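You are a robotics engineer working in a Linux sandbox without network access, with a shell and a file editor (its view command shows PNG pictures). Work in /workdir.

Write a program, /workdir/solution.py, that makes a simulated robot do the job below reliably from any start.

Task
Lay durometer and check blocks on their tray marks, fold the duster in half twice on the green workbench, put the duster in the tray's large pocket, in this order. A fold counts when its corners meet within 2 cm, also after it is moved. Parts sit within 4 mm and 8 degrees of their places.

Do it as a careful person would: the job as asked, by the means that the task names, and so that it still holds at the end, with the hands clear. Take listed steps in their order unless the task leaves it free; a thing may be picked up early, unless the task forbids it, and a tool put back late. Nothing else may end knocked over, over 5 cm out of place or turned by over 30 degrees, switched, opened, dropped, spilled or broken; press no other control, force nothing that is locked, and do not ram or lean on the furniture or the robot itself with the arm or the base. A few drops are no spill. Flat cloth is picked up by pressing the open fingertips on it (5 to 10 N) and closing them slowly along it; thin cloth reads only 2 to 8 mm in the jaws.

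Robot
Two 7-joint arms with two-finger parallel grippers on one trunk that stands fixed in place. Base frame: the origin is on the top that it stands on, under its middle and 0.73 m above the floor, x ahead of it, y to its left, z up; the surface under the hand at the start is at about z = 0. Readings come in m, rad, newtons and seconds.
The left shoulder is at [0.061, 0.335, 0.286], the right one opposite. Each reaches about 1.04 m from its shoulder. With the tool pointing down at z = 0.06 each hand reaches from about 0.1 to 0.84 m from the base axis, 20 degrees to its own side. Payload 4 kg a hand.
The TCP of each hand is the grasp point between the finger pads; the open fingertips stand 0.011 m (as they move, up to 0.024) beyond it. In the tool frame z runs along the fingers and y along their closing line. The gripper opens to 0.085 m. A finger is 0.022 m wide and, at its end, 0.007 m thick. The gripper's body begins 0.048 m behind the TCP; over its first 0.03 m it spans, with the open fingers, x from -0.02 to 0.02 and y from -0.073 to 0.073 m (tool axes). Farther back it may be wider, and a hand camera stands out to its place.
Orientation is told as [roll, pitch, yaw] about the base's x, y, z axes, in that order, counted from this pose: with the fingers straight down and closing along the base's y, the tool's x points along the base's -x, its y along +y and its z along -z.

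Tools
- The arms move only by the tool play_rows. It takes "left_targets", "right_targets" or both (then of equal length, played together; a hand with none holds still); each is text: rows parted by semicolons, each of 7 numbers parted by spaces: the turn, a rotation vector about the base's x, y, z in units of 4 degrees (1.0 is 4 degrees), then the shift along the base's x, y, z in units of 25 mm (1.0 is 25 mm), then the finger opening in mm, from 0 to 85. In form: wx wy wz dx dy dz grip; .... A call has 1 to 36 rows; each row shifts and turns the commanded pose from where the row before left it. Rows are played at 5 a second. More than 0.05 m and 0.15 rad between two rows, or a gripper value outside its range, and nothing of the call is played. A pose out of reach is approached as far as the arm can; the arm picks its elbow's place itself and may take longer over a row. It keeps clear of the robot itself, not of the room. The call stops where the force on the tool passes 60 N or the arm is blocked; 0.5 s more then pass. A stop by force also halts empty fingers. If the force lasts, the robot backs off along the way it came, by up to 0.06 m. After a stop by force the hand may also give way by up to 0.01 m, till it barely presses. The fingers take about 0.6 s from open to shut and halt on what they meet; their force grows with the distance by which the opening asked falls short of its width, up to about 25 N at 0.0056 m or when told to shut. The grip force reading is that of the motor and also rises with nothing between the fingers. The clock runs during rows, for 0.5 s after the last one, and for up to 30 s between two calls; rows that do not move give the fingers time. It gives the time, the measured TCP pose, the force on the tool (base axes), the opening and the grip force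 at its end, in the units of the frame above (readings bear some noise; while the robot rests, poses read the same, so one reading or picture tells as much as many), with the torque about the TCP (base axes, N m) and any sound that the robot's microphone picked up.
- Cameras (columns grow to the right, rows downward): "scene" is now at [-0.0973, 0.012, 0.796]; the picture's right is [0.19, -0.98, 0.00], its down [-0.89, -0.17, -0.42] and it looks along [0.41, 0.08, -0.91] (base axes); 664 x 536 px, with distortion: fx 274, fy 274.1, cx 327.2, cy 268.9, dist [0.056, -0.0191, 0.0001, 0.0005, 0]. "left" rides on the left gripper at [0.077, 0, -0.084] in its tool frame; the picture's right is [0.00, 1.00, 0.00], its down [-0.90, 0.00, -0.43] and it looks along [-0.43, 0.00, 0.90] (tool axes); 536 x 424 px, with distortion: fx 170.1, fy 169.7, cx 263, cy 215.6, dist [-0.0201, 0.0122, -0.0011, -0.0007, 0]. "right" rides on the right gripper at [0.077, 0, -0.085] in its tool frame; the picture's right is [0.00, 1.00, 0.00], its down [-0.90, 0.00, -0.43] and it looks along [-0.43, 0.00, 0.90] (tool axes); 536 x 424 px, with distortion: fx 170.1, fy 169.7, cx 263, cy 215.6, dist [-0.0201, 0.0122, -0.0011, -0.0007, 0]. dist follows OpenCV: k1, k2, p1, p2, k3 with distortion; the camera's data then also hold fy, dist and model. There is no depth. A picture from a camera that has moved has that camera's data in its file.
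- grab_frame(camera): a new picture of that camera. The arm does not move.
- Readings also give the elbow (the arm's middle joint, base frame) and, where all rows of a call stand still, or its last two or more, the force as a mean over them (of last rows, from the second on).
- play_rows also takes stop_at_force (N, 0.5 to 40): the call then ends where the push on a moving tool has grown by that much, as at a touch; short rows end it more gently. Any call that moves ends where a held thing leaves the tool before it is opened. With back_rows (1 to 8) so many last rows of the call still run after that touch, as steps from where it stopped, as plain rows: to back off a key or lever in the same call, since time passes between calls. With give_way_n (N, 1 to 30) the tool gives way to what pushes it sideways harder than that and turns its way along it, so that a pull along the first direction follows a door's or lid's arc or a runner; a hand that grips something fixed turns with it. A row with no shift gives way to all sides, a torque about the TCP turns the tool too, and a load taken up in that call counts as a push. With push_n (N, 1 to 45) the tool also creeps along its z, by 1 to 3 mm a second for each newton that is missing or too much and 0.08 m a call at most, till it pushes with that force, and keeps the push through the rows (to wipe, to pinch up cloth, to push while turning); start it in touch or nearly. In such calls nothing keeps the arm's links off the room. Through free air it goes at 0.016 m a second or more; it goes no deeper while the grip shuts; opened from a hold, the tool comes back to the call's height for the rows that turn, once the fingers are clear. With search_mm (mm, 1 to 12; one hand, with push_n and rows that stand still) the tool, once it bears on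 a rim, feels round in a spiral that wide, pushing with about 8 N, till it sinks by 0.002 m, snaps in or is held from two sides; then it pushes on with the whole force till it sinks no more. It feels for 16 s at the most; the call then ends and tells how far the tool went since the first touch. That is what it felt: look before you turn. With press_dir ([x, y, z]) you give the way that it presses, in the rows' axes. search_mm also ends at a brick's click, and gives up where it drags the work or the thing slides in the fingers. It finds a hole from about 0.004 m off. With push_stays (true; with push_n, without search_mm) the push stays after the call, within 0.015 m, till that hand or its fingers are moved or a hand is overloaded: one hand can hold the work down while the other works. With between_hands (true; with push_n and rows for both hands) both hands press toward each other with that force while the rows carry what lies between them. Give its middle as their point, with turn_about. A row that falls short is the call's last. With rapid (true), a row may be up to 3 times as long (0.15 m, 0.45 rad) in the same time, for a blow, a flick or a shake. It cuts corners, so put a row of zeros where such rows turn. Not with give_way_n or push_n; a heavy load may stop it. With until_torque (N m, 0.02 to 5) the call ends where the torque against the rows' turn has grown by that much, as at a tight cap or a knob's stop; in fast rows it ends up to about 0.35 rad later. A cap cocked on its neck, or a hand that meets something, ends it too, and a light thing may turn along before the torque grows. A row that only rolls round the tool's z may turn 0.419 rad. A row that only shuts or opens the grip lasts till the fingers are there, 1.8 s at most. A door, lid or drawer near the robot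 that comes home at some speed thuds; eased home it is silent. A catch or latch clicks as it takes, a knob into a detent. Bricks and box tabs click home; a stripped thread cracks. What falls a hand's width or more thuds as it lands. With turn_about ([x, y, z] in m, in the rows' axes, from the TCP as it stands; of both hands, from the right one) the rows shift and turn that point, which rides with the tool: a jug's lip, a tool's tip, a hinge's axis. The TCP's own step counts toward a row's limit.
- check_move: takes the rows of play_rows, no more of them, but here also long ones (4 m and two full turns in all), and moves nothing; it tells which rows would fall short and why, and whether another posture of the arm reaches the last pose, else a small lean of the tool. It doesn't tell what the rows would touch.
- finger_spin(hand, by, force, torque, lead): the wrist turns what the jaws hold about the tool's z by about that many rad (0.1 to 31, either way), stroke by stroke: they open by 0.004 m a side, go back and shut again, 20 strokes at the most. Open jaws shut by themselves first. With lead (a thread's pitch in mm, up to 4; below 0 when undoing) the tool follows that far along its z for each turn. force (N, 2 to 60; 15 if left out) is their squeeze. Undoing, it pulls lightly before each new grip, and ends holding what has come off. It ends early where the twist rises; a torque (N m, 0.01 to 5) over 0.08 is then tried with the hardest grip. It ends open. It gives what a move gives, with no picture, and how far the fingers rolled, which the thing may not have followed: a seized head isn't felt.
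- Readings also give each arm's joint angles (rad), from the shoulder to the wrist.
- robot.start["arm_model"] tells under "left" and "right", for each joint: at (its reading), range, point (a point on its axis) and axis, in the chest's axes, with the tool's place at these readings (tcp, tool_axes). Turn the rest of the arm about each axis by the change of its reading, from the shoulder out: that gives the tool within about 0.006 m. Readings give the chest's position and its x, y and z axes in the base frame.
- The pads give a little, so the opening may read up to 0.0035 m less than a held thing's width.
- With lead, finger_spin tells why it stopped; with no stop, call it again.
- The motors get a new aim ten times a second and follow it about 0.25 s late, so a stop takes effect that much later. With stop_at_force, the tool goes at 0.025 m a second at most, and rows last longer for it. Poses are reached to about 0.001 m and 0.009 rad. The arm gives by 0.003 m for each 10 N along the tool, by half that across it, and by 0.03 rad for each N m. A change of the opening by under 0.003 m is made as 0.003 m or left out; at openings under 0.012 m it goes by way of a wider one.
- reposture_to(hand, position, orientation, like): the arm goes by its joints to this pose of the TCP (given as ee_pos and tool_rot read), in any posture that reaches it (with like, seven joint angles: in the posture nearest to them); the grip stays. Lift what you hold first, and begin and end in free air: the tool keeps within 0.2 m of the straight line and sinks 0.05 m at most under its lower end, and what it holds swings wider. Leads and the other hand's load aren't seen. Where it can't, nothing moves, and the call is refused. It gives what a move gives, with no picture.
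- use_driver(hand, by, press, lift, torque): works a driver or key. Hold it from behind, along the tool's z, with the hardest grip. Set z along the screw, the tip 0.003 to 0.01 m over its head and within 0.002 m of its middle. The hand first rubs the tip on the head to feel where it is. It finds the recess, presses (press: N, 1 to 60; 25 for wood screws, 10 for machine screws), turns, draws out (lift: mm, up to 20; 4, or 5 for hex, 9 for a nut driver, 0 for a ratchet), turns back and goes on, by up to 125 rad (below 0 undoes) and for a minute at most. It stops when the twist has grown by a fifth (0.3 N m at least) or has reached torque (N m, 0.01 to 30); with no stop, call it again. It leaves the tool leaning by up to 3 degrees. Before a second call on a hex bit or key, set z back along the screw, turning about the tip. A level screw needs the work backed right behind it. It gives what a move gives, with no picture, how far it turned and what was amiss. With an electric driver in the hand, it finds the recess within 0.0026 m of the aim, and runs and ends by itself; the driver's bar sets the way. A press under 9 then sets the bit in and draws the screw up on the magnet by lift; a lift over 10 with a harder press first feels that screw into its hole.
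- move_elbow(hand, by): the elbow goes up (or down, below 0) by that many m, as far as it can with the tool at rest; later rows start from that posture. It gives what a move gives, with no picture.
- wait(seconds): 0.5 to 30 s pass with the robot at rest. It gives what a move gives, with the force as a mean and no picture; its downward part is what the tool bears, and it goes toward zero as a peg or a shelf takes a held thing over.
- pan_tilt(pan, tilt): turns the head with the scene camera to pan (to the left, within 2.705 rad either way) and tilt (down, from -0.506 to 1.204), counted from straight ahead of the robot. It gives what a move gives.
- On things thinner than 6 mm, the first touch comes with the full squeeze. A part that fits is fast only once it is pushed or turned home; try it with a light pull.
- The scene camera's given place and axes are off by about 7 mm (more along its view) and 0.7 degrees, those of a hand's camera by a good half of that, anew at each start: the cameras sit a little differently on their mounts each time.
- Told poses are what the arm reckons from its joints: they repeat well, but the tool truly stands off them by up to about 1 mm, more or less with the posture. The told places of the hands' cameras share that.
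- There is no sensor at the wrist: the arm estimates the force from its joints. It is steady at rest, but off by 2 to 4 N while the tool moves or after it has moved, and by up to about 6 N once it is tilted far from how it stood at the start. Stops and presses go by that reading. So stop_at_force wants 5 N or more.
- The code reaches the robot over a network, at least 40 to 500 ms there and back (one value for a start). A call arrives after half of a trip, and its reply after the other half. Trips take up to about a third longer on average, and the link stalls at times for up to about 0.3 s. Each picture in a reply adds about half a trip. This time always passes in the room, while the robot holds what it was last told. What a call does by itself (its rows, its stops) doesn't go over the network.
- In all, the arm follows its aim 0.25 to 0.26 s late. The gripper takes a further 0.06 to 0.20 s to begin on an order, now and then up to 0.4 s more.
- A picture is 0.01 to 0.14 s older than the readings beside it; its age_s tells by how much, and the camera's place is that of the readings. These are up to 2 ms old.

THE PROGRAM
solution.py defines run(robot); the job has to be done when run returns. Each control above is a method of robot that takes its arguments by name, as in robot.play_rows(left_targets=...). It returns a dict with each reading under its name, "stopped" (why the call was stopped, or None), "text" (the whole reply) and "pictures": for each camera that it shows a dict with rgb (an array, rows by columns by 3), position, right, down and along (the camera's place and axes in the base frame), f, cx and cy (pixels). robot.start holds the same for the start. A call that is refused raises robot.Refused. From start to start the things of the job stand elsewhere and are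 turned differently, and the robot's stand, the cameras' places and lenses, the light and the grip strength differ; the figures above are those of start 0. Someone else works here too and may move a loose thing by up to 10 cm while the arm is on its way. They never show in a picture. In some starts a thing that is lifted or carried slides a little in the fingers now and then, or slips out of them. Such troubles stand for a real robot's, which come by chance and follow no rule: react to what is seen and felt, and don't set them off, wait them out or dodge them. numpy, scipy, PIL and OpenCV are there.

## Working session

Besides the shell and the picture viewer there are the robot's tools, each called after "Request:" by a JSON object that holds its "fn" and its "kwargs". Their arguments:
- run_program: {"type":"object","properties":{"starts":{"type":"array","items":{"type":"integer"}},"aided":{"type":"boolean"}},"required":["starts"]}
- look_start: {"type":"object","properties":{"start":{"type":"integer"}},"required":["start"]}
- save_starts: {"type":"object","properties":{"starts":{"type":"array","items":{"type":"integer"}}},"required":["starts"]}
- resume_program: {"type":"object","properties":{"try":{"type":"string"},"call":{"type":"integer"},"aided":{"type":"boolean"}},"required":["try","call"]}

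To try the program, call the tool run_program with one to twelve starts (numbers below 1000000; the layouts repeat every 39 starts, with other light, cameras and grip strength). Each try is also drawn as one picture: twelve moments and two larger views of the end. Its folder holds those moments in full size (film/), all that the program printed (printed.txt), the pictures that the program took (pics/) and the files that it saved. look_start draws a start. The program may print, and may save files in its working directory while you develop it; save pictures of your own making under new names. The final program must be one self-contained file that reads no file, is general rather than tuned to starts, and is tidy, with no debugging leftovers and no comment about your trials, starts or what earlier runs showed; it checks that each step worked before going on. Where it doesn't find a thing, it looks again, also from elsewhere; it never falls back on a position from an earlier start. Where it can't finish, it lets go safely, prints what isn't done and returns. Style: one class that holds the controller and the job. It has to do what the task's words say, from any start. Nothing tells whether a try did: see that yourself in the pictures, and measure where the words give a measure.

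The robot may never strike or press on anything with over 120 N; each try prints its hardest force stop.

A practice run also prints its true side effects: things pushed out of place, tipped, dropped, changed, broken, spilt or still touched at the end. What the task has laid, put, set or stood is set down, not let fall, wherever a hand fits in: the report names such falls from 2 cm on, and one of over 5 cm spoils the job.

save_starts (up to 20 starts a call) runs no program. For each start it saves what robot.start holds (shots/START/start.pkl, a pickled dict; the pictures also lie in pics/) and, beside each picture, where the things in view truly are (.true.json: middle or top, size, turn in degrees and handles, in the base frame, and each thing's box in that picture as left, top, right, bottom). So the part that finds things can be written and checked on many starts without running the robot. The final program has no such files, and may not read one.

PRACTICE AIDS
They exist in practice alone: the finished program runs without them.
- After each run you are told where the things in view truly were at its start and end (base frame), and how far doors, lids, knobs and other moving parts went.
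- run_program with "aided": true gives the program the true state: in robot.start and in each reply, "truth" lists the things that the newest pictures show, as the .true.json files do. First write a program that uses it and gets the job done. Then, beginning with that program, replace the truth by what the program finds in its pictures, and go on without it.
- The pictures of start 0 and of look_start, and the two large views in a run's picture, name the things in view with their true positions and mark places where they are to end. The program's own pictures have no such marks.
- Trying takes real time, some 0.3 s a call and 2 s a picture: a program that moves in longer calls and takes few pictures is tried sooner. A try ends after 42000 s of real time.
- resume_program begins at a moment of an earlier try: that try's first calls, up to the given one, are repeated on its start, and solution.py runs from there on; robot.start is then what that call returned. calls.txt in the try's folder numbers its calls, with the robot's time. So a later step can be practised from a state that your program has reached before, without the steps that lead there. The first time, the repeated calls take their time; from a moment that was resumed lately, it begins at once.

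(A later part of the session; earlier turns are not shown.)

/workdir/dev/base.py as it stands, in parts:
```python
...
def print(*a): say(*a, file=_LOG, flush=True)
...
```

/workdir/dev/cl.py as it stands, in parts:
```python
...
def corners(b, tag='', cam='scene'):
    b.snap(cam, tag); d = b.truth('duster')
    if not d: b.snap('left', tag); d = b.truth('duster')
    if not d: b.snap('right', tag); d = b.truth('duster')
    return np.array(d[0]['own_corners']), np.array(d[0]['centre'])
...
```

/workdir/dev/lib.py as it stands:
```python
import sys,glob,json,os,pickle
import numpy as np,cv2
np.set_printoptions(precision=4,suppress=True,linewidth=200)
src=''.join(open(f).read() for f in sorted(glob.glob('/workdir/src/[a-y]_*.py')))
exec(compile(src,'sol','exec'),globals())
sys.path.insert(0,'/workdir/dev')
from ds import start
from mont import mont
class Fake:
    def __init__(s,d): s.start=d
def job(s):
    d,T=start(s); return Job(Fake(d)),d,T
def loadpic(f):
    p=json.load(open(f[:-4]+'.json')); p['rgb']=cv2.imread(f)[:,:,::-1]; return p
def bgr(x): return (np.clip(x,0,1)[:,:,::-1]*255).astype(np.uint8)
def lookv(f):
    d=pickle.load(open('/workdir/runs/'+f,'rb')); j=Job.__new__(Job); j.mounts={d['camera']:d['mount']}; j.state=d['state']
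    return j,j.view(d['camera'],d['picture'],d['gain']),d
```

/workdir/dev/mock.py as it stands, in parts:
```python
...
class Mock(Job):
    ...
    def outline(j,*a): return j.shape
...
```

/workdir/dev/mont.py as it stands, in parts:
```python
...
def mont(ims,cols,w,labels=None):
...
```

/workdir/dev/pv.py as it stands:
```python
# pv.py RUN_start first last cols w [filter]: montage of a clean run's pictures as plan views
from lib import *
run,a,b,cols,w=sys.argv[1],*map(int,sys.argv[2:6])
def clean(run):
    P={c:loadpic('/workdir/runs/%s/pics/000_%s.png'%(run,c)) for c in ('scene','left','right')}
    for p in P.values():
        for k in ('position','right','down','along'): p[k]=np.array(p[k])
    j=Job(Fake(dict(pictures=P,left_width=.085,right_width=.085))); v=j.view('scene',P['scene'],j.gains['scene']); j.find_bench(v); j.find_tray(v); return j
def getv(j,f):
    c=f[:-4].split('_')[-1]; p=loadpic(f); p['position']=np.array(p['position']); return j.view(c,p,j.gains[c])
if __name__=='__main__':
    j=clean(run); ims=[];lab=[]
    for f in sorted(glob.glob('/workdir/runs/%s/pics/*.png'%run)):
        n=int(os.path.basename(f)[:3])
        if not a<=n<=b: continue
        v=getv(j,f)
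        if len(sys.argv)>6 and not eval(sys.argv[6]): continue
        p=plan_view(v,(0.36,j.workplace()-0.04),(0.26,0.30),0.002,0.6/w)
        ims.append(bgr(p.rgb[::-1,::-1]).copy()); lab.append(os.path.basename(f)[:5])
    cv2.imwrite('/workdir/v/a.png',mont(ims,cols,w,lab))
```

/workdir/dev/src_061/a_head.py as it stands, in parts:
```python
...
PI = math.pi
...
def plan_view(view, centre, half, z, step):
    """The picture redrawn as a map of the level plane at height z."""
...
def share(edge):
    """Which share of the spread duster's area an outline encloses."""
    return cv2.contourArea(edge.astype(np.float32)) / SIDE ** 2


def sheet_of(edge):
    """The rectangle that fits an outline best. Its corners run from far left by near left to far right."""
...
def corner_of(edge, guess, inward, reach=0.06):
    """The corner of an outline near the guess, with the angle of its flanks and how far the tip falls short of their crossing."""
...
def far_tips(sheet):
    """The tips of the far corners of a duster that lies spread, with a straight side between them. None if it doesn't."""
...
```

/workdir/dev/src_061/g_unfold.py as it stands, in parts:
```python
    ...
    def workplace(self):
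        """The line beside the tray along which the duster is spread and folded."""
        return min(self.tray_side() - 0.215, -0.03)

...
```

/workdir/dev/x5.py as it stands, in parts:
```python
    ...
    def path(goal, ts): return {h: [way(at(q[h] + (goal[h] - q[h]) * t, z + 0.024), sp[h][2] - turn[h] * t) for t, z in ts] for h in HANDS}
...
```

```bash
cd /workdir/dev; cat > t82.py <<'EOF'
import sys
A=sys.argv[1:]; sys.argv=['','x','0','0','0','0']
from pv import *
ims=[];lab=[]
for run in A:
    j=clean(run); fs=sorted(glob.glob('/workdir/runs/%s/pics/*.png'%run)); V=[getv(j,f) for f in fs]
    for k,(f,v) in enumerate(zip(fs,V)):
        if f.endswith('right.png') and abs(v.place[2]-.284)<.004 and int(os.path.basename(f)[:3])>100 and abs(v.place[1]-j.workplace())<.02 and k>2 and fs[k-1].endswith('right.png') and fs[k-2].endswith('left.png') and v.place[0]>.38:
            print(run,os.path.basename(f),v.place.round(3),V[k-1].place.round(3))
            for kk in (k-2,k-1,k):
                fe=j.bench[:,0].max()
                p=plan_view(V[kk],(fe-.07,j.workplace()),(0.13,0.22),0.002,0.001)
                ims.append(bgr(p.rgb[::-1,::-1]).copy()); lab.append(run[9:]+' '+os.path.basename(fs[kk])[:5])
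cv2.imwrite('/workdir/v/a.png',mont(ims,3,440,lab))
EOF
python3 t82.py 061_start1023 061_start1027 061_start1029 061_start1032 061_start1020
```

```text
061_start1023 330_right.png [ 0.422 -0.029  0.283] [ 0.487 -0.234  0.171]
061_start1023 445_right.png [ 0.421 -0.03   0.284] [ 0.485 -0.238  0.171]
061_start1023 563_right.png [ 0.421 -0.029  0.283] [ 0.487 -0.24   0.172]
061_start1023 643_right.png [ 0.422 -0.03   0.284] [ 0.486 -0.239  0.172]
061_start1027 301_right.png [ 0.422 -0.197  0.284] [ 0.487 -0.404  0.171]
061_start1029 238_right.png [ 0.469 -0.148  0.284] [ 0.535 -0.357  0.172]
061_start1020 233_right.png [ 0.471 -0.146  0.284] [ 0.536 -0.353  0.171]
```

View /workdir/v/a.png

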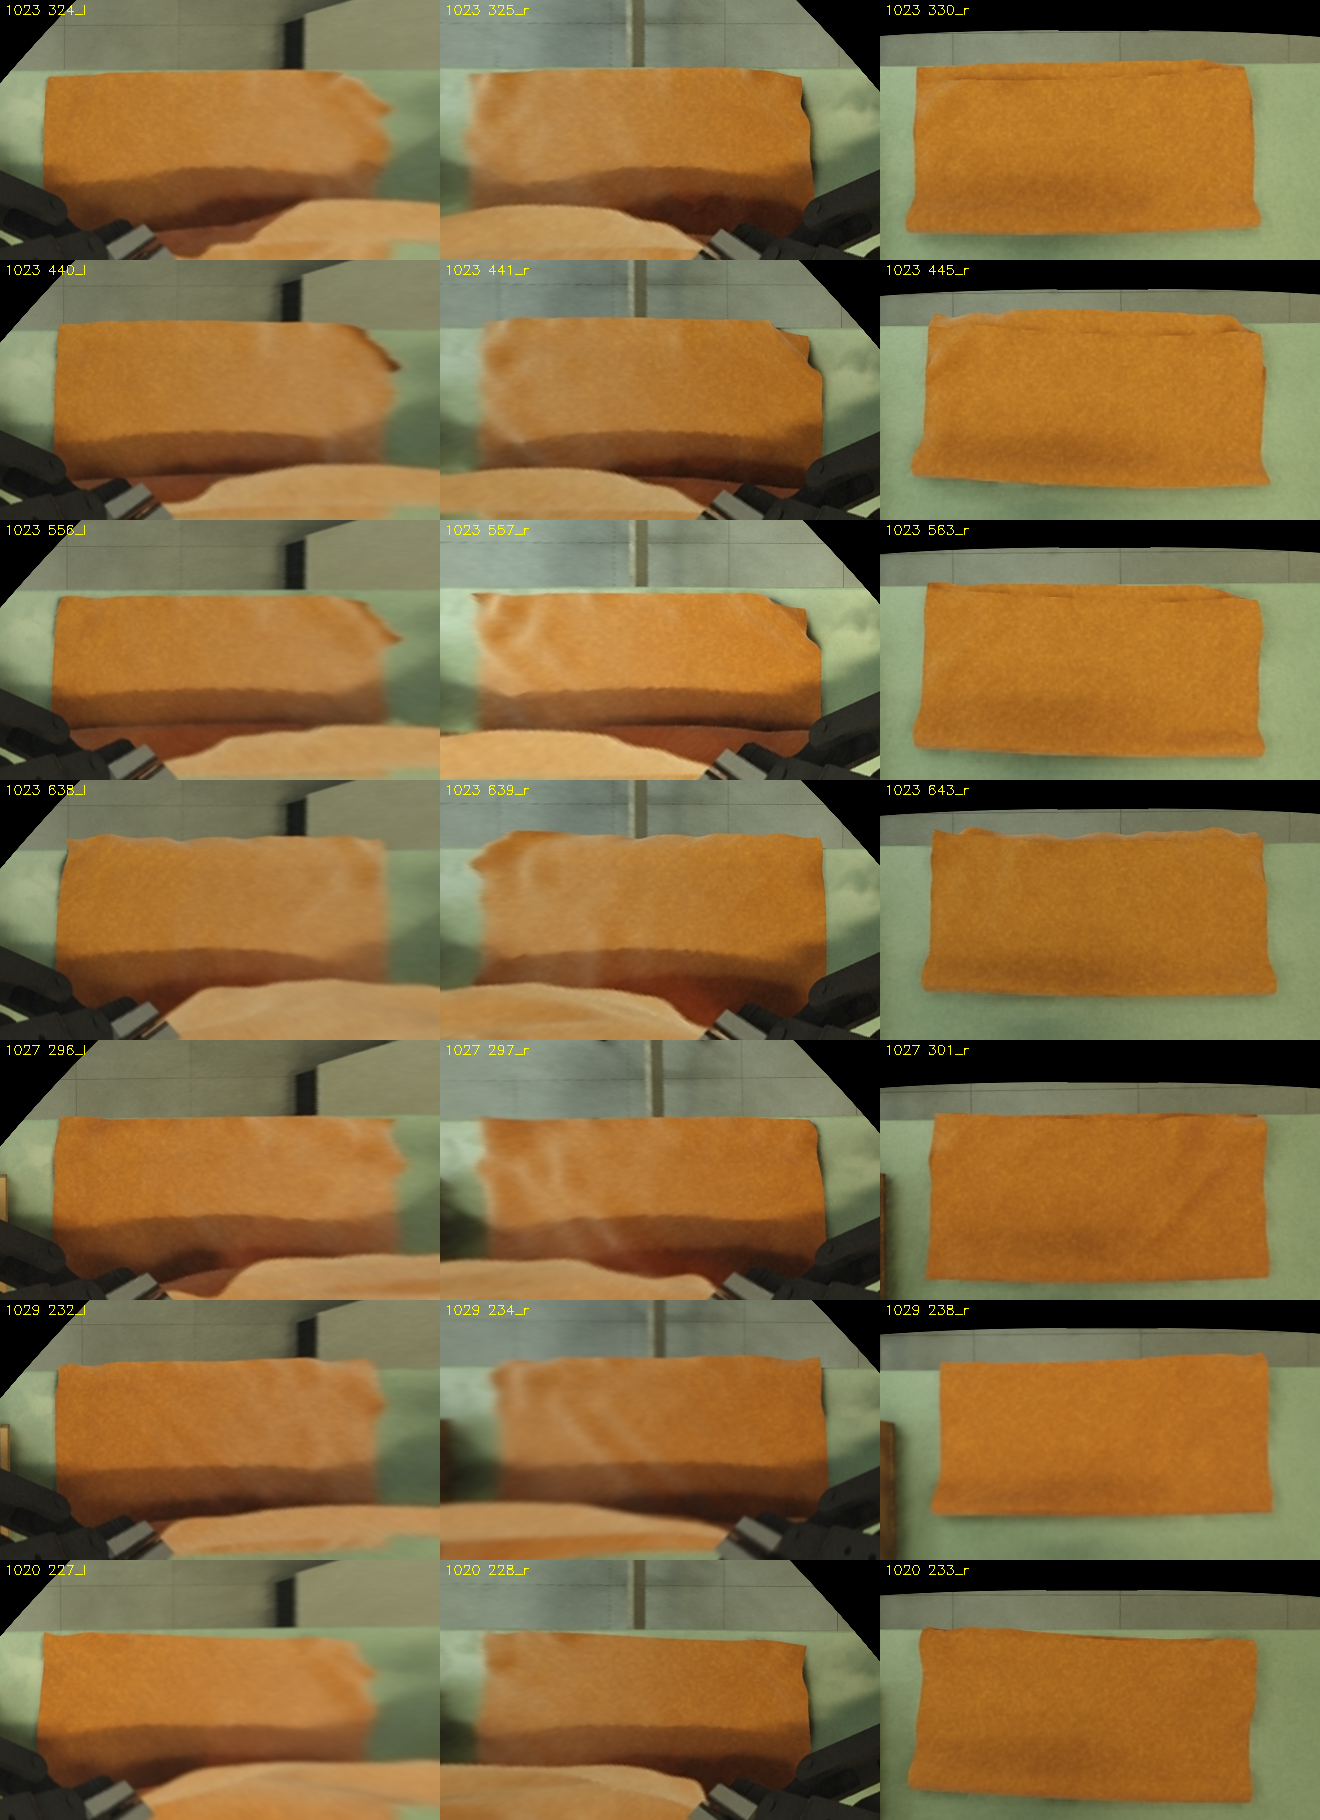

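```bash
cd /workdir/dev; python3 pv.py 061_start1022 281 330 6 300 "True"; grep -n "grab_frame" ../runs/061_start1022/calls.txt | sed -n 60,120p | tr '\n' ';'; ls ../runs/061_start1022/pics | grep png | sed -n 60,130p | tr '\n' ' '; grep -h "lower_corners\|find_far" ../runs/054*/log.txt | cut -c1-150
```

```text
202:202 387.6 s grab_frame;208:208 405.3 s grab_frame;210:210 409.0 s grab_frame;218:218 430.3 s grab_frame;220:220 435.0 s grab_frame;222:222 436.3 s grab_frame;230:230 461.4 s grab_frame;232:232 465.6 s grab_frame;233:233 465.7 s grab_frame;241:241 491.2 s grab_frame;243:243 492.6 s grab_frame;245:245 495.3 s grab_frame;246:246 495.5 s grab_frame;254:254 520.2 s grab_frame;256:256 523.2 s grab_frame;257:257 523.4 s grab_frame;265:265 547.5 s grab_frame;267:267 550.8 s grab_frame;268:268 550.9 s grab_frame;276:276 574.7 s grab_frame;278:278 577.3 s grab_frame;279:279 577.4 s grab_frame;287:287 601.2 s grab_frame;293:293 618.5 s grab_frame;295:295 622.3 s grab_frame;303:303 644.4 s grab_frame;305:305 649.0 s grab_frame;312:312 660.2 s grab_frame;314:314 661.6 s grab_frame;323:323 689.3 s grab_frame;325:325 692.5 s grab_frame;326:326 692.6 s grab_frame;334:334 716.2 s grab_frame;336:336 717.5 s grab_frame;338:338 720.1 s grab_frame;339:339 720.2 s grab_frame;347:347 744.8 s grab_frame;224_left.png 233_scene.png 234_scene.png 236_right.png 243_scene.png 245_left.png 254_right.png 256_right.png 258_right.png 267_right.png 269_left.png 270_right.png 279_right.png 281_right.png 283_left.png 284_right.png 293_right.png 295_left.png 296_right.png 305_right.png 307_left.png 308_right.png 317_right.png 319_left.png 320_right.png 329_right.png 335_scene.png 337_left.png 345_right.png 347_right.png 355_right.png 357_right.png 367_right.png 369_left.png 370_right.png 378_right.png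 380_right.png 382_left.png 383_right.png 392_right.png 268 find_far_edge [] -> None 0.6215 [0.62]
520 lower_corners [[-0.1885 0.2810] -0.0400 1] -> {l:[0.589, -0.04] r:[0.588, -0.35]} view69 (499 -28 86) (511 -331 86) (591 -350 1) (590 -33 16) open
561 lower_corners [[-0.1855 0.1140] -0.3040 -1] -> {l:[0.318, -0.105] r:[0.313, -0.263]} view75 (322 -127 2) (392 -118 93) (383 -116 113) (319 -101 8)
227 find_far_edge [] -> None 0.5205 [0.52]
422 lower_corners [[-0.0295 0.2780] -0.0400 1] -> {l:[0.494, 0.128] r:[0.485, -0.197]} view68 (410 128 90) (406 -178 86) (486 -196 1) (495 130 2) open
457 lower_corners [[-0.0290 0.1120] -0.3040 -1] -> {l:[0.213, 0.06] r:[0.207, -0.101]} view74 (213 61 1) (287 33 94) (282 37 111) (214 62 1) open 0.26
212 find_far_edge [] -> None 0.5205 [0.52]
321 lower_corners [[-0.0329 0.2740] -0.0400 1] -> {l:[0.486, 0.126] r:[0.479, -0.193]} view53 (420 125 102) (488 127 2) (481 -193 1) (418 -190 101) op
357 lower_corners [[-0.0349 0.1110] -0.3040 -1] -> {l:[0.213, 0.044] r:[0.206, -0.116]} view59 (215 47 1) (212 46 1) (287 34 107) (287 37 111) open 0.
771 lower_corners [[-0.0352 0.2790] -0.0400 1] -> None view104 (489 122 1) (416 106 90) (420 -192 100) (467 -187 10) open 0.55 top 0.1
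781 lower_corners [[-0.0352 0.2790] -0.0400 1] -> None view106 (481 126 1) (417 106 90) (420 -192 100) (466 -184 10) open 0.51 top 0.1
791 lower_corners [[-0.0352 0.2790] -0.0400 1] -> None view108 (482 126 1) (416 106 91) (420 -191 100) (466 -184 10) open 0.51 top 0.1
244 find_far_edge [] -> None 0.5695 [0.57]
378 lower_corners [[-0.0927 0.2800] -0.0400 1] -> {l:[0.523, 0.07] r:[0.527, -0.251]} view58 (528 -252 4) (469 -242 96) (471 66 102) (525 72 3) open 0
414 lower_corners [[-0.0867 0.1130] -0.3040 -1] -> {l:[0.262, -0.006] r:[0.259, -0.167]} view64 (334 -18 111) (345 -11 105) (264 -4 5) (265 -9 3) open
300 find_far_edge [] -> None 0.5695 [0.57]
411 lower_corners [[-0.0255 0.2780] -0.0400 1] -> {l:[0.529, 0.129] r:[0.532, -0.184]} view69 (532 -185 1) (530 131 1) (466 133 99) (463 -187 100) ope
448 lower_corners [[-0.0320 0.1120] -0.3040 -1] -> {l:[0.266, 0.049] r:[0.26, -0.111]} view75 (333 35 110) (263 50 2) (267 52 3) (336 40 111) open 0.2
222 find_far_edge [] -> None 0.5210 [0.52]
357 lower_corners [[-0.0415 0.2560] -0.0400 1] -> {l:[0.473, 0.141] r:[0.485, -0.176]} view58 (417 -185 97) (417 111 102) (474 140 3) (487 -178 3) ope
552 lower_corners [[-0.0350 0.2770] -0.0400 1] -> {l:[0.496, 0.111] r:[0.483, -0.208]} view80 (408 126 91) (496 111 1) (484 -210 3) (418 -187 97) open
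588 lower_corners [[-0.0280 0.1120] -0.3040 -1] -> {l:[0.221, 0.05] r:[0.211, -0.11]} view86 (217 42 1) (220 49 1) (280 37 112) (288 39 102) open 0.26
```

View /workdir/v/a.png

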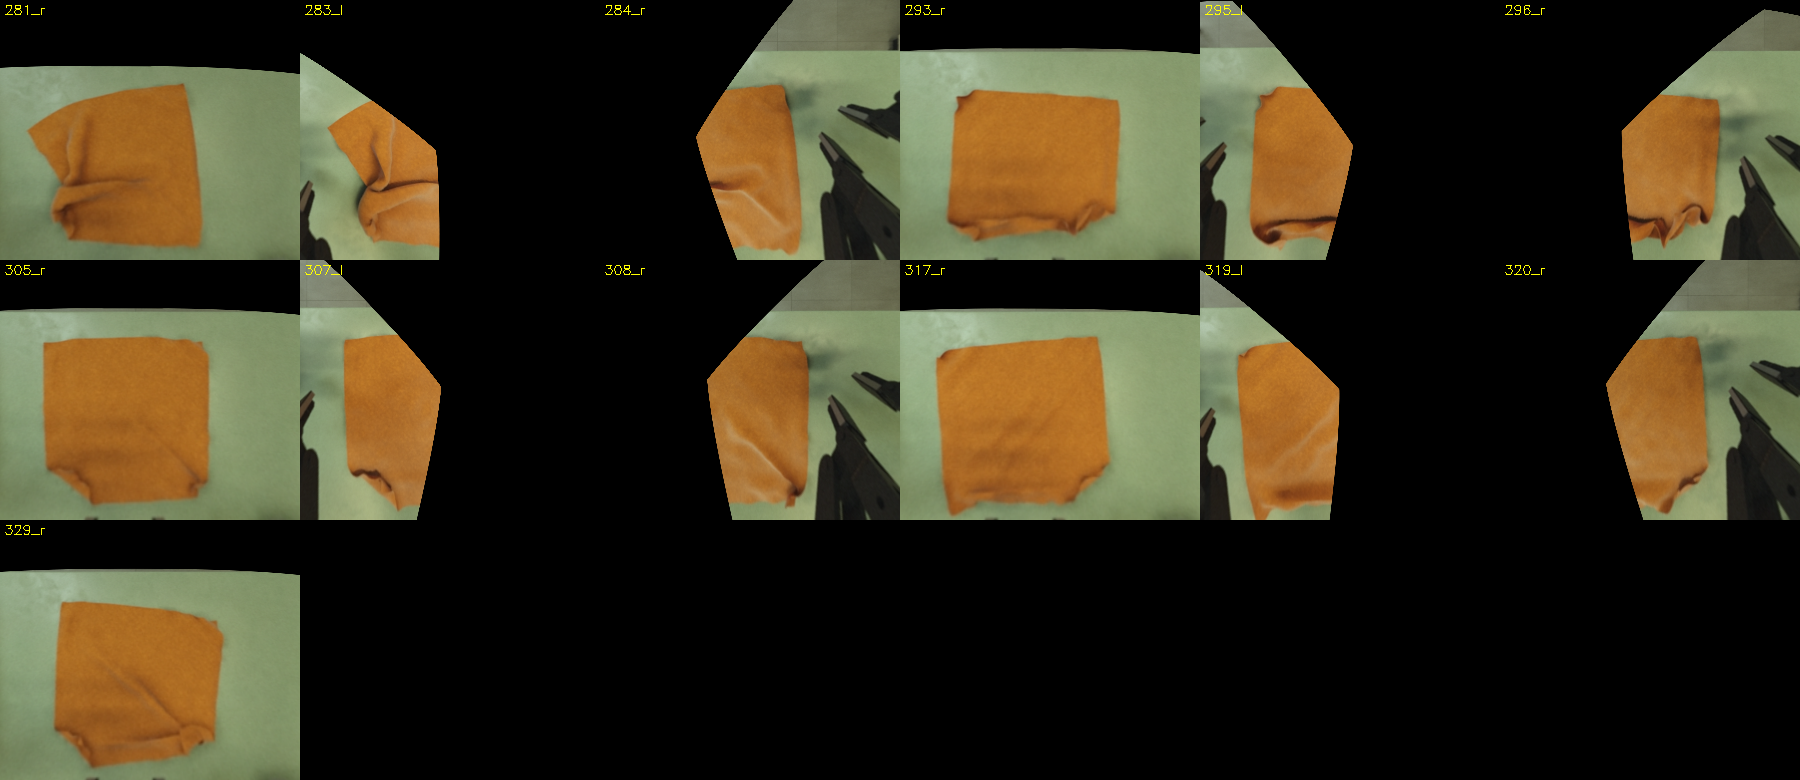

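```bash
cd /workdir; ls dev | tr '\n' ' '; diff <(sed -n '/def fold_sheet/,/def fold_strip/p' runs/054_start120/solution.py) <(sed -n '/def fold_sheet/,/def fold_strip/p' solution.py); grep -h "lower_corners\|clamp\|checked" runs/05[5-9]*/log.txt runs/060*/log.txt | cut -c1-220; ls runs | tail -22
```

```text
bad63.pkl base.py ck.py cl.py cl.sh crop.py ds.py e1.py e10.py e11.py e12.py e2.py e3.py e4.py e5.py e6.py e7.py e8.py e9.py ed.py enh.py f1.py fing.py fl.sh geo.py hooks.py jaw.py judge.py k1.py k2.py kin.py lib.py lp.py lv.py lz.py mk.sh mk2.sh mk3.sh mkck.py mock.py mont.py p1.py pl.sh pv.py r0.py r1.py r2.py r3.py res61.pkl rows68.pkl src_041 src_042 src_043 src_044 src_045 src_046 src_051 src_052 src_054 src_061 t.py t2.py t60.py t61.py t62.py t63.py t64.py t65.py t66.py t67.py t68.py t69.py t70.py t71.py t72.py t73.py t74.py t75.py t76.py t77.py t78.py t79.py t80.py t81.py t82.py t_br.py t_corner.py t_corner2.py t_dis.py t_duro.py t_duro2.py t_edge.py t_edge2.py t_h2.py t_heap.py t_intray.py t_lab.py t_lop.py t_over.py t_pocket.py t_sheet.py t_size.py t_tumb.py t_wood.py trace.py u1.py u2.py u3.py u4.py view.py x1.py x2.py x3.py x4.py x5.py zoom.py 2,3c2,3
<         """Hangs the duster up by its far corners, draws its lower half in over the bench's edge, and lays the upper half back onto it."""
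<         clamp = self.clamp(SIDE)
---
>         """Hangs the duster up by its far corners, draws its lower half in over the bench's edge and lays the rest back on it."""
>         clamp = self.clamp(SIDE, (0.005, 0.002))
11c11
<                 return self.lay_on(clamp, tips, 0.006, 0.01, (0.8, 0.0, SPLAY), 16.0)
---
>                 return self.lay_on(clamp, tips, 0.001, 0.01, (0.8, 0.0, SPLAY), 16.0)
357 lower_corners [[-0.0349 0.1110] -0.3040 -1] -> {l:[0.214, 0.044] r:[0.206, -0.116]} view2 (214 47 2) (212 46 2) (287 35 102) (287 38 105) open 0.27 top 0.107
370 checked S((288 -43) (166 169) a-2 b(1 4 2 1) E0.26) crease 1.8 view4 (210 44 1) (208 43 1) (216 43 4) (210 45 2) open 0.25 top 0.014  gaps 10(-2 -1 0) 20(6 -1 3) 21(8 0 3) 30(0 1 1) 31(2 2 1) 32(-6 2 -2) max 8
357 lower_corners [[-0.0349 0.1110] -0.3040 -1] -> {l:[0.213, 0.044] r:[0.206, -0.116]} view2 (214 47 2) (211 46 2) (286 35 92) (287 38 95) open 0.29 top 0.097
370 checked S((288 -43) (166 169) a-2 b(2 3 2 0) E0.26) crease 2.0 view4 (209 44 1) (208 43 1) (216 43 5) (209 45 2) open 0.25 top 0.014  gaps 10(-1 -1 0) 20(7 -1 4) 21(8 0 4) 30(0 1 1) 31(1 2 1) 32(-7 2 -3) max 8
448 clamp [0.3300] -> [-0.1835 0.2820] l(639 -20 16) w1.9 F[-3, 4, 1] r(639 -346 12) w1.6 F[2, -2, 0]
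448 peek clamped view3 (642 -25 13) (630 -342 9) (315 -342 1) (385 -91 12) open 0.94 top 0.018  gaps  max 0 l(639 -20 16) w1.9 F[-3, 4, 1] r(639 -346 12) w1.6 F[2, -2, 0]
461 lower_corners [[-0.1835 0.2820] -0.0400 1] -> {l:[0.593, -0.019] r:[0.603, -0.33]} view6 (515 -26 96) (507 -343 90) (606 -330 1) (592 -13 17) open 0.55 top 0.096
473 checked S((518 -174) (165 332) a1 b(2 3 3 8) E0.50) crease 1.9 view8 (597 -21 12) (600 -331 3) (607 -329 1) (597 -11 14) open 0.5 top 0.014  gaps 21(7 2 -2) 30(0 10 2) max 10
451 peek clamped view4 (642 -25 14) (640 -342 11) (317 -342 1) (387 -91 12) open 0.94 top 0.017  gaps  max 0 l(639 -22 16) w1.6 F[-2, 1, 1] r(638 -345 12) w1.6 F[1, -2, 0]
451 peek clamped view4 (648 -27 12) (633 -341 -21) (319 -341 1) (390 -91 12) open 0.91 top 0.017  gaps  max 0 l(639 -21 15) w1.9 F[-2, 1, 1] r(638 -347 12) w0.0 F[0, -2, 0]
    self.convey(*[self.clamped(self.abreast(self.far_edge + ahead, clamp.y, clamp.span), *rest) for ahead, *rest in stations],
451 peek clamped view4 (629 -22 11) (630 -345 -11) (309 -339 2) (385 -87 12) open 0.92 top 0.018  gaps  max 0 l(640 -22 12) w1.6 F[1, 2, -4] r(639 -347 12) w0.0 F[0, -2, 0]
    self.convey(*[self.clamped(self.abreast(self.far_edge + ahead, clamp.y, clamp.span), *rest) for ahead, *rest in stations],
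053_start114
053_start43
053_start58
053_start86
054_start120
054_start127
054_start141
054_start154
054_start20
054_start33
055_start141
056_start141
057_start120
058_start120
059_start120
060_start120
061_start1020
061_start1022
061_start1023
061_start1027
061_start1029
061_start1032
```

```bash
cd /workdir/dev; cat > t83.py <<'EOF'
import sys
A=sys.argv[1:]; sys.argv=['','x','0','0','0','0']
from pv import *
ims=[];lab=[]
for run in A:
    j=clean(run); fs=sorted(glob.glob('/workdir/runs/%s/pics/*right.png'%run))
    for f in fs:
        v=getv(j,f)
        if not(.36<v.place[2]<.39) or int(os.path.basename(f)[:3])<100: continue
        try: e=j.outline(v,v.place[:2]-(.02,0),.32,.0015)
        except Setback: continue
        s=sheet_of(e)
        if share(e)<.75: continue
        cs=[corner_of(e,c.tip,c.inward) for c in s.corners[::3]]
        print(run,os.path.basename(f),'share %.2f ang %.2f'%(share(e),s.angle),(2000*s.half).round(),[round(1000*c.blunt) for c in s.corners],[c and (round(c.angle-PI/2,2),round(1000*c.blunt)) for c in cs],far_tips(s) is not None)
        p=plan_view(v,s.middle,.2,.001,.001); ims.append(bgr(p.rgb[::-1,::-1]).copy()); lab.append(run[9:]+' '+os.path.basename(f)[:5]+(' ok' if far_tips(s) else ''))
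cv2.imwrite('/workdir/v/a.png',mont(ims,6,320,lab))
EOF
python3 t83.py 061_start1022 061_start1020 061_start1023 061_start1027 061_start1029 061_start1032
```

```text
061_start1022 279_right.png share 0.81 ang 0.12 [318. 292.] [31, 42, 11, 7] [(-0.16, 14), (0.07, 3)] False
061_start1022 281_right.png share 0.80 ang 0.12 [318. 291.] [31, 43, 10, 6] [(-0.14, 14), (0.06, 3)] False
061_start1022 293_right.png share 0.83 ang -0.06 [277. 331.] [16, 10, 44, 8] [(0.15, 11), (0.1, 4)] False
061_start1022 305_right.png share 0.94 ang 0.02 [328. 328.] [8, 58, 27, 15] [(0.17, 2), (0.08, 12)] False
061_start1022 317_right.png share 0.95 ang 0.08 [319. 332.] [18, 3, 44, 5] [(0.12, 12), (0.08, 3)] False
061_start1022 329_right.png share 0.87 ang -0.08 [306. 325.] [4, 43, 48, 22] [(0.04, 4), (0.21, 15)] False
061_start1022 367_right.png share 0.83 ang 0.01 [300. 329.] [37, 1, 75, 2] [(0.44, 8), (-0.06, 8)] False
061_start1022 378_right.png share 0.91 ang 0.18 [335. 331.] [5, 95, 2, 21] [(0.1, 7), (0.18, 10)] False
061_start1022 380_right.png share 0.91 ang 0.18 [334. 330.] [5, 97, 1, 19] [(0.11, 5), (0.22, 7)] False
061_start1022 392_right.png share 0.97 ang -0.01 [331. 330.] [20, 2, 48, 4] [(0.2, 8), (0.06, 5)] False
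061_start1020 214_right.png share 0.85 ang 0.11 [284. 324.] [13, 5, 25, 2] [(0.09, 5), (-0.09, 6)] True
061_start1020 343_right.png share 0.89 ang 0.13 [303. 322.] [22, 7, 27, 3] [(0.19, 11), (-0.08, 2)] False
061_start1020 388_right.png share 0.85 ang -0.20 [301. 325.] [12, 19, 70, 4] [(0.25, 8), (0.06, 4)] False
061_start1020 390_right.png share 0.85 ang -0.21 [302. 326.] [10, 18, 71, 3] [(0.22, 8), (0.09, 2)] True
061_start1020 401_right.png share 0.93 ang -0.03 [323. 326.] [4, 1, 66, 3] [(0.09, 4), (-0.03, 7)] True
061_start1020 406_right.png share 0.83 ang 0.03 [295. 342.] [22, 5, 85, 8] [(0.26, 10), (-0.01, 6)] False
061_start1020 408_right.png share 0.83 ang 0.03 [295. 339.] [28, 4, 77, 6] [(0.2, 8), (-0.04, 8)] False
061_start1020 420_right.png share 0.90 ang 0.16 [321. 326.] [7, 73, 18, 22] [(0.19, 1), (0.1, 16)] False
061_start1020 447_right.png share 0.79 ang 0.20 [286. 322.] [36, 35, 13, 2] [(0.27, 11), (-0.03, 5)] False
061_start1020 458_right.png share 0.88 ang -0.12 [294. 326.] [8, 26, 33, 11] [(-0.05, 11), (0.22, 8)] False
061_start1020 470_right.png share 0.97 ang -0.01 [329. 329.] [24, 6, 48, 5] [(0.12, 17), (0.01, 6)] False
061_start1020 483_right.png share 0.97 ang 0.00 [329. 330.] [4, 49, 4, 10] [(0.09, 3), (0.2, 9)] False
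061_start1020 494_right.png share 0.98 ang 0.02 [330. 331.] [23, 5, 47, 5] [(0.13, 17), (0.07, 4)] False
061_start1020 506_right.png share 0.86 ang -0.01 [282. 328.] [4, 23, 16, 12] [(0.04, 5), (0.23, 9)] False
061_start1020 540_right.png share 0.85 ang 0.02 [323. 295.] [20, 21, 36, 0] [(-0.0, 18), (0.0, 2)] False
061_start1020 552_right.png share 0.91 ang 0.04 [325. 322.] [4, 31, 40, 14] [(-0.01, 6), (0.25, 8)] False
061_start1020 564_right.png share 0.96 ang 0.08 [327. 331.] [21, 3, 58, 4] [(0.02, 19), (0.14, 3)] False
061_start1020 576_right.png share 0.95 ang -0.13 [322. 329.] [7, 37, 4, 20] [(0.06, 4), (0.26, 7)] False
061_start1023 262_right.png share 0.81 ang 0.29 [296. 326.] [40, 53, 29, 1] [(0.7, 5), (-0.0, 2)] False
061_start1023 274_right.png share 0.84 ang -0.06 [285. 330.] [4, 35, 16, 15] [(0.17, 6), (0.14, 10)] False
061_start1023 286_right.png share 0.97 ang 0.08 [328. 332.] [13, 29, 43, 5] [(0.07, 7), (0.02, 6)] False
061_start1023 298_right.png share 0.98 ang -0.05 [330. 330.] [5, 34, 24, 14] [(0.14, 1), (0.13, 10)] False
061_start1023 311_right.png share 1.01 ang 0.02 [334. 334.] [8, 4, 31, 6] [(0.11, 4), (0.09, 3)] True
061_start1023 417_right.png share 1.00 ang -0.03 [333. 331.] [9, 32, 5, 9] [(0.09, 5), (-0.0, 11)] False
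061_start1023 427_right.png share 0.91 ang 0.11 [321. 328.] [6, 58, 21, 4] [(0.11, 4), (0.03, 4)] True
061_start1023 532_right.png share 0.85 ang 0.14 [281. 329.] [12, 24, 1, 6] [(0.01, 8), (-0.04, 10)] False
061_start1023 544_right.png share 0.97 ang 0.08 [328. 330.] [4, 25, 36, 4] [(0.14, 5), (-0.06, 8)] True
061_start1023 614_right.png share 0.84 ang 0.04 [325. 288.] [9, 27, 31, 1] [(0.08, 3), (0.09, 0)] False
061_start1023 625_right.png share 0.96 ang -0.14 [323. 332.] [1, 40, 2, 8] [(0.02, 1), (0.1, 8)] True
061_start1027 219_right.png share 0.81 ang 0.34 [313. 317.] [2, 75, 9, 2] [(0.02, 7), (0.04, 5)] False
061_start1027 283_right.png share 0.96 ang -0.12 [324. 329.] [10, 8, 34, 2] [(0.2, 4), (-0.08, 5)] True
061_start1029 219_right.png share 0.97 ang 0.02 [327. 327.] [3, 3, 34, 1] [(-0.0, 1), (0.03, 2)] True
061_start1032 193_right.png share 0.97 ang 0.10 [325. 334.] [3, 44, 8, 1] [(0.01, 1), (0.05, 1)] True
```

View /workdir/v/a.png

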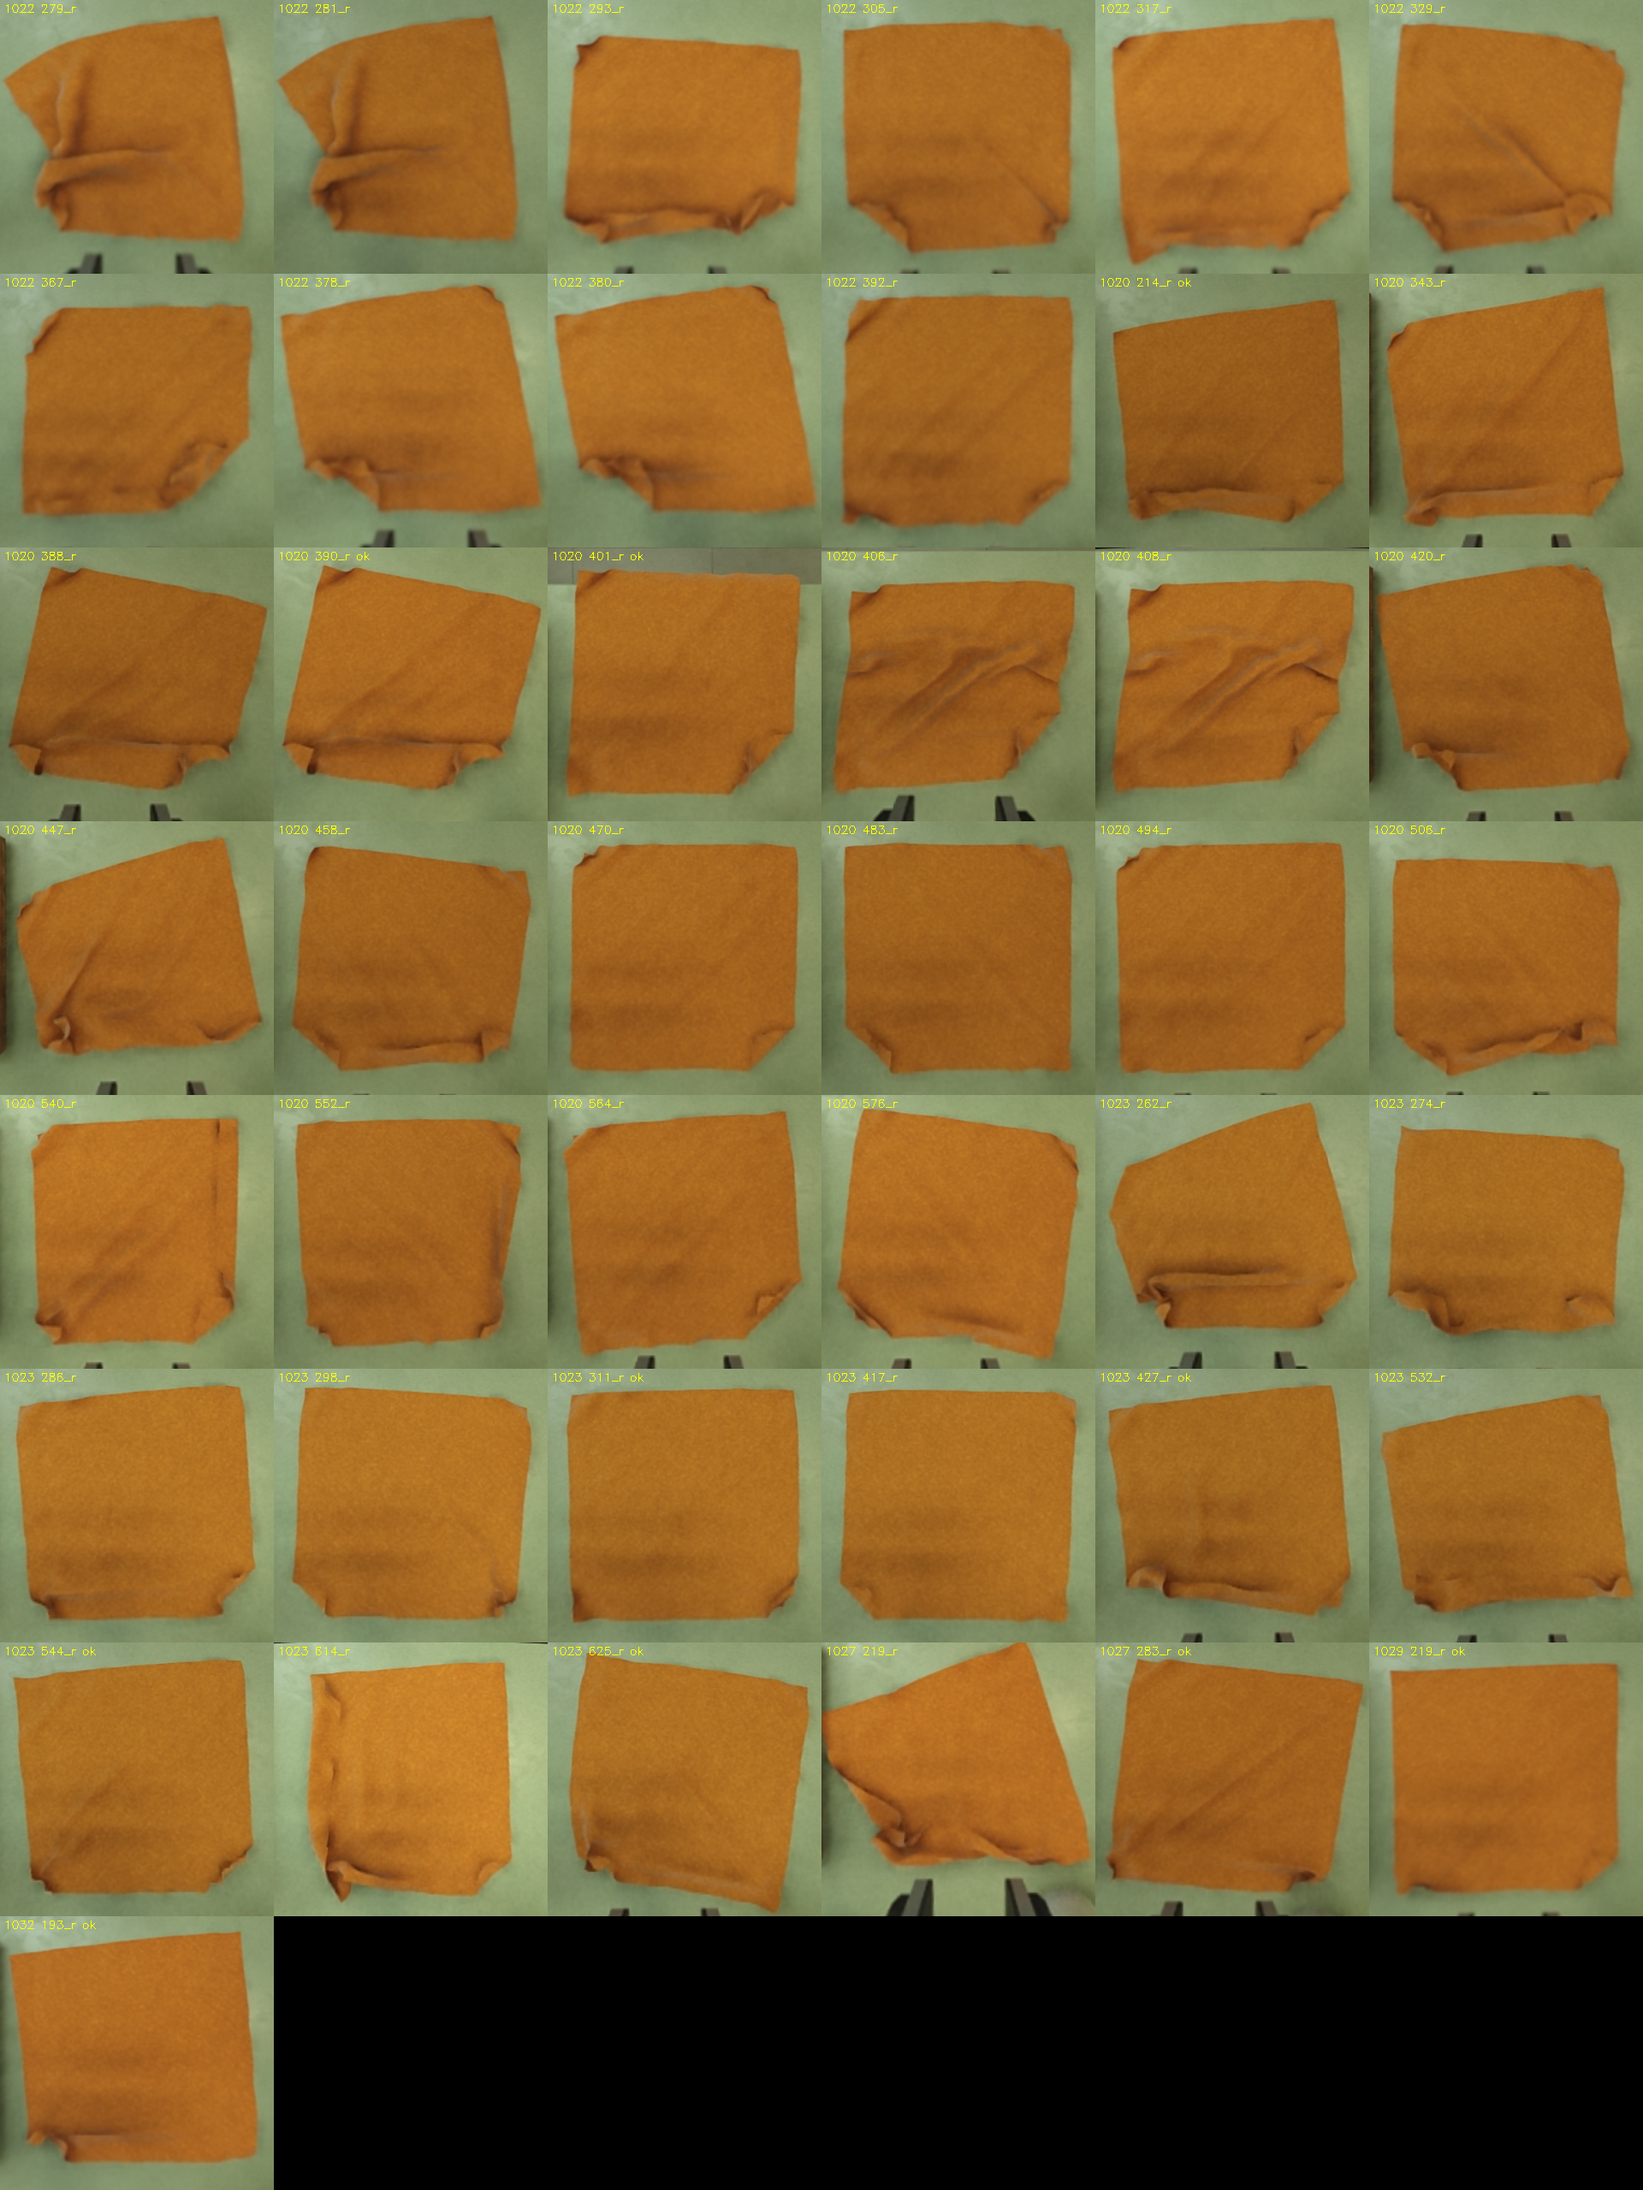

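```bash
cd /workdir/dev; cat > t84.py <<'EOF'
import sys
A=sys.argv[1:]; sys.argv=['','x','0','0','0','0']
from pv import *
ims=[];lab=[]
for run in A:
    j=clean(run); fs=sorted(glob.glob('/workdir/runs/%s/pics/*.png'%run))
    for i,f in enumerate(fs):
        if not f.endswith('right.png'): continue
        v=getv(j,f)
        if not(.36<v.place[2]<.39) or int(os.path.basename(f)[:3])<100: continue
        try: e=j.outline(v,v.place[:2]-(.02,0),.32,.0015)
        except Setback: continue
        s=sheet_of(e)
        if share(e)<.82 or far_tips(s) or i+2>=len(fs): continue
        k=max((0,3),key=lambda k:s.corners[k].blunt)
        g=fs[i+1+(k==3)]
        if not g.endswith('left.png' if k==0 else 'right.png'): continue
        c=s.corners[k]
        for vv,ff in ((v,f),(getv(j,g),g)):
            p=plan_view(vv,c.tip+.03*c.inward,.05,.001,.0005); ims.append(bgr(p.rgb[::-1,::-1]).copy()); lab.append(run[9:]+' '+os.path.basename(ff)[:5]+' %d'%(1000*c.blunt))
cv2.imwrite('/workdir/v/a.png',mont(ims,8,200,lab))
EOF
python3 t84.py 061_start1022 061_start1020 061_start1023
```

```text
(no output)
```

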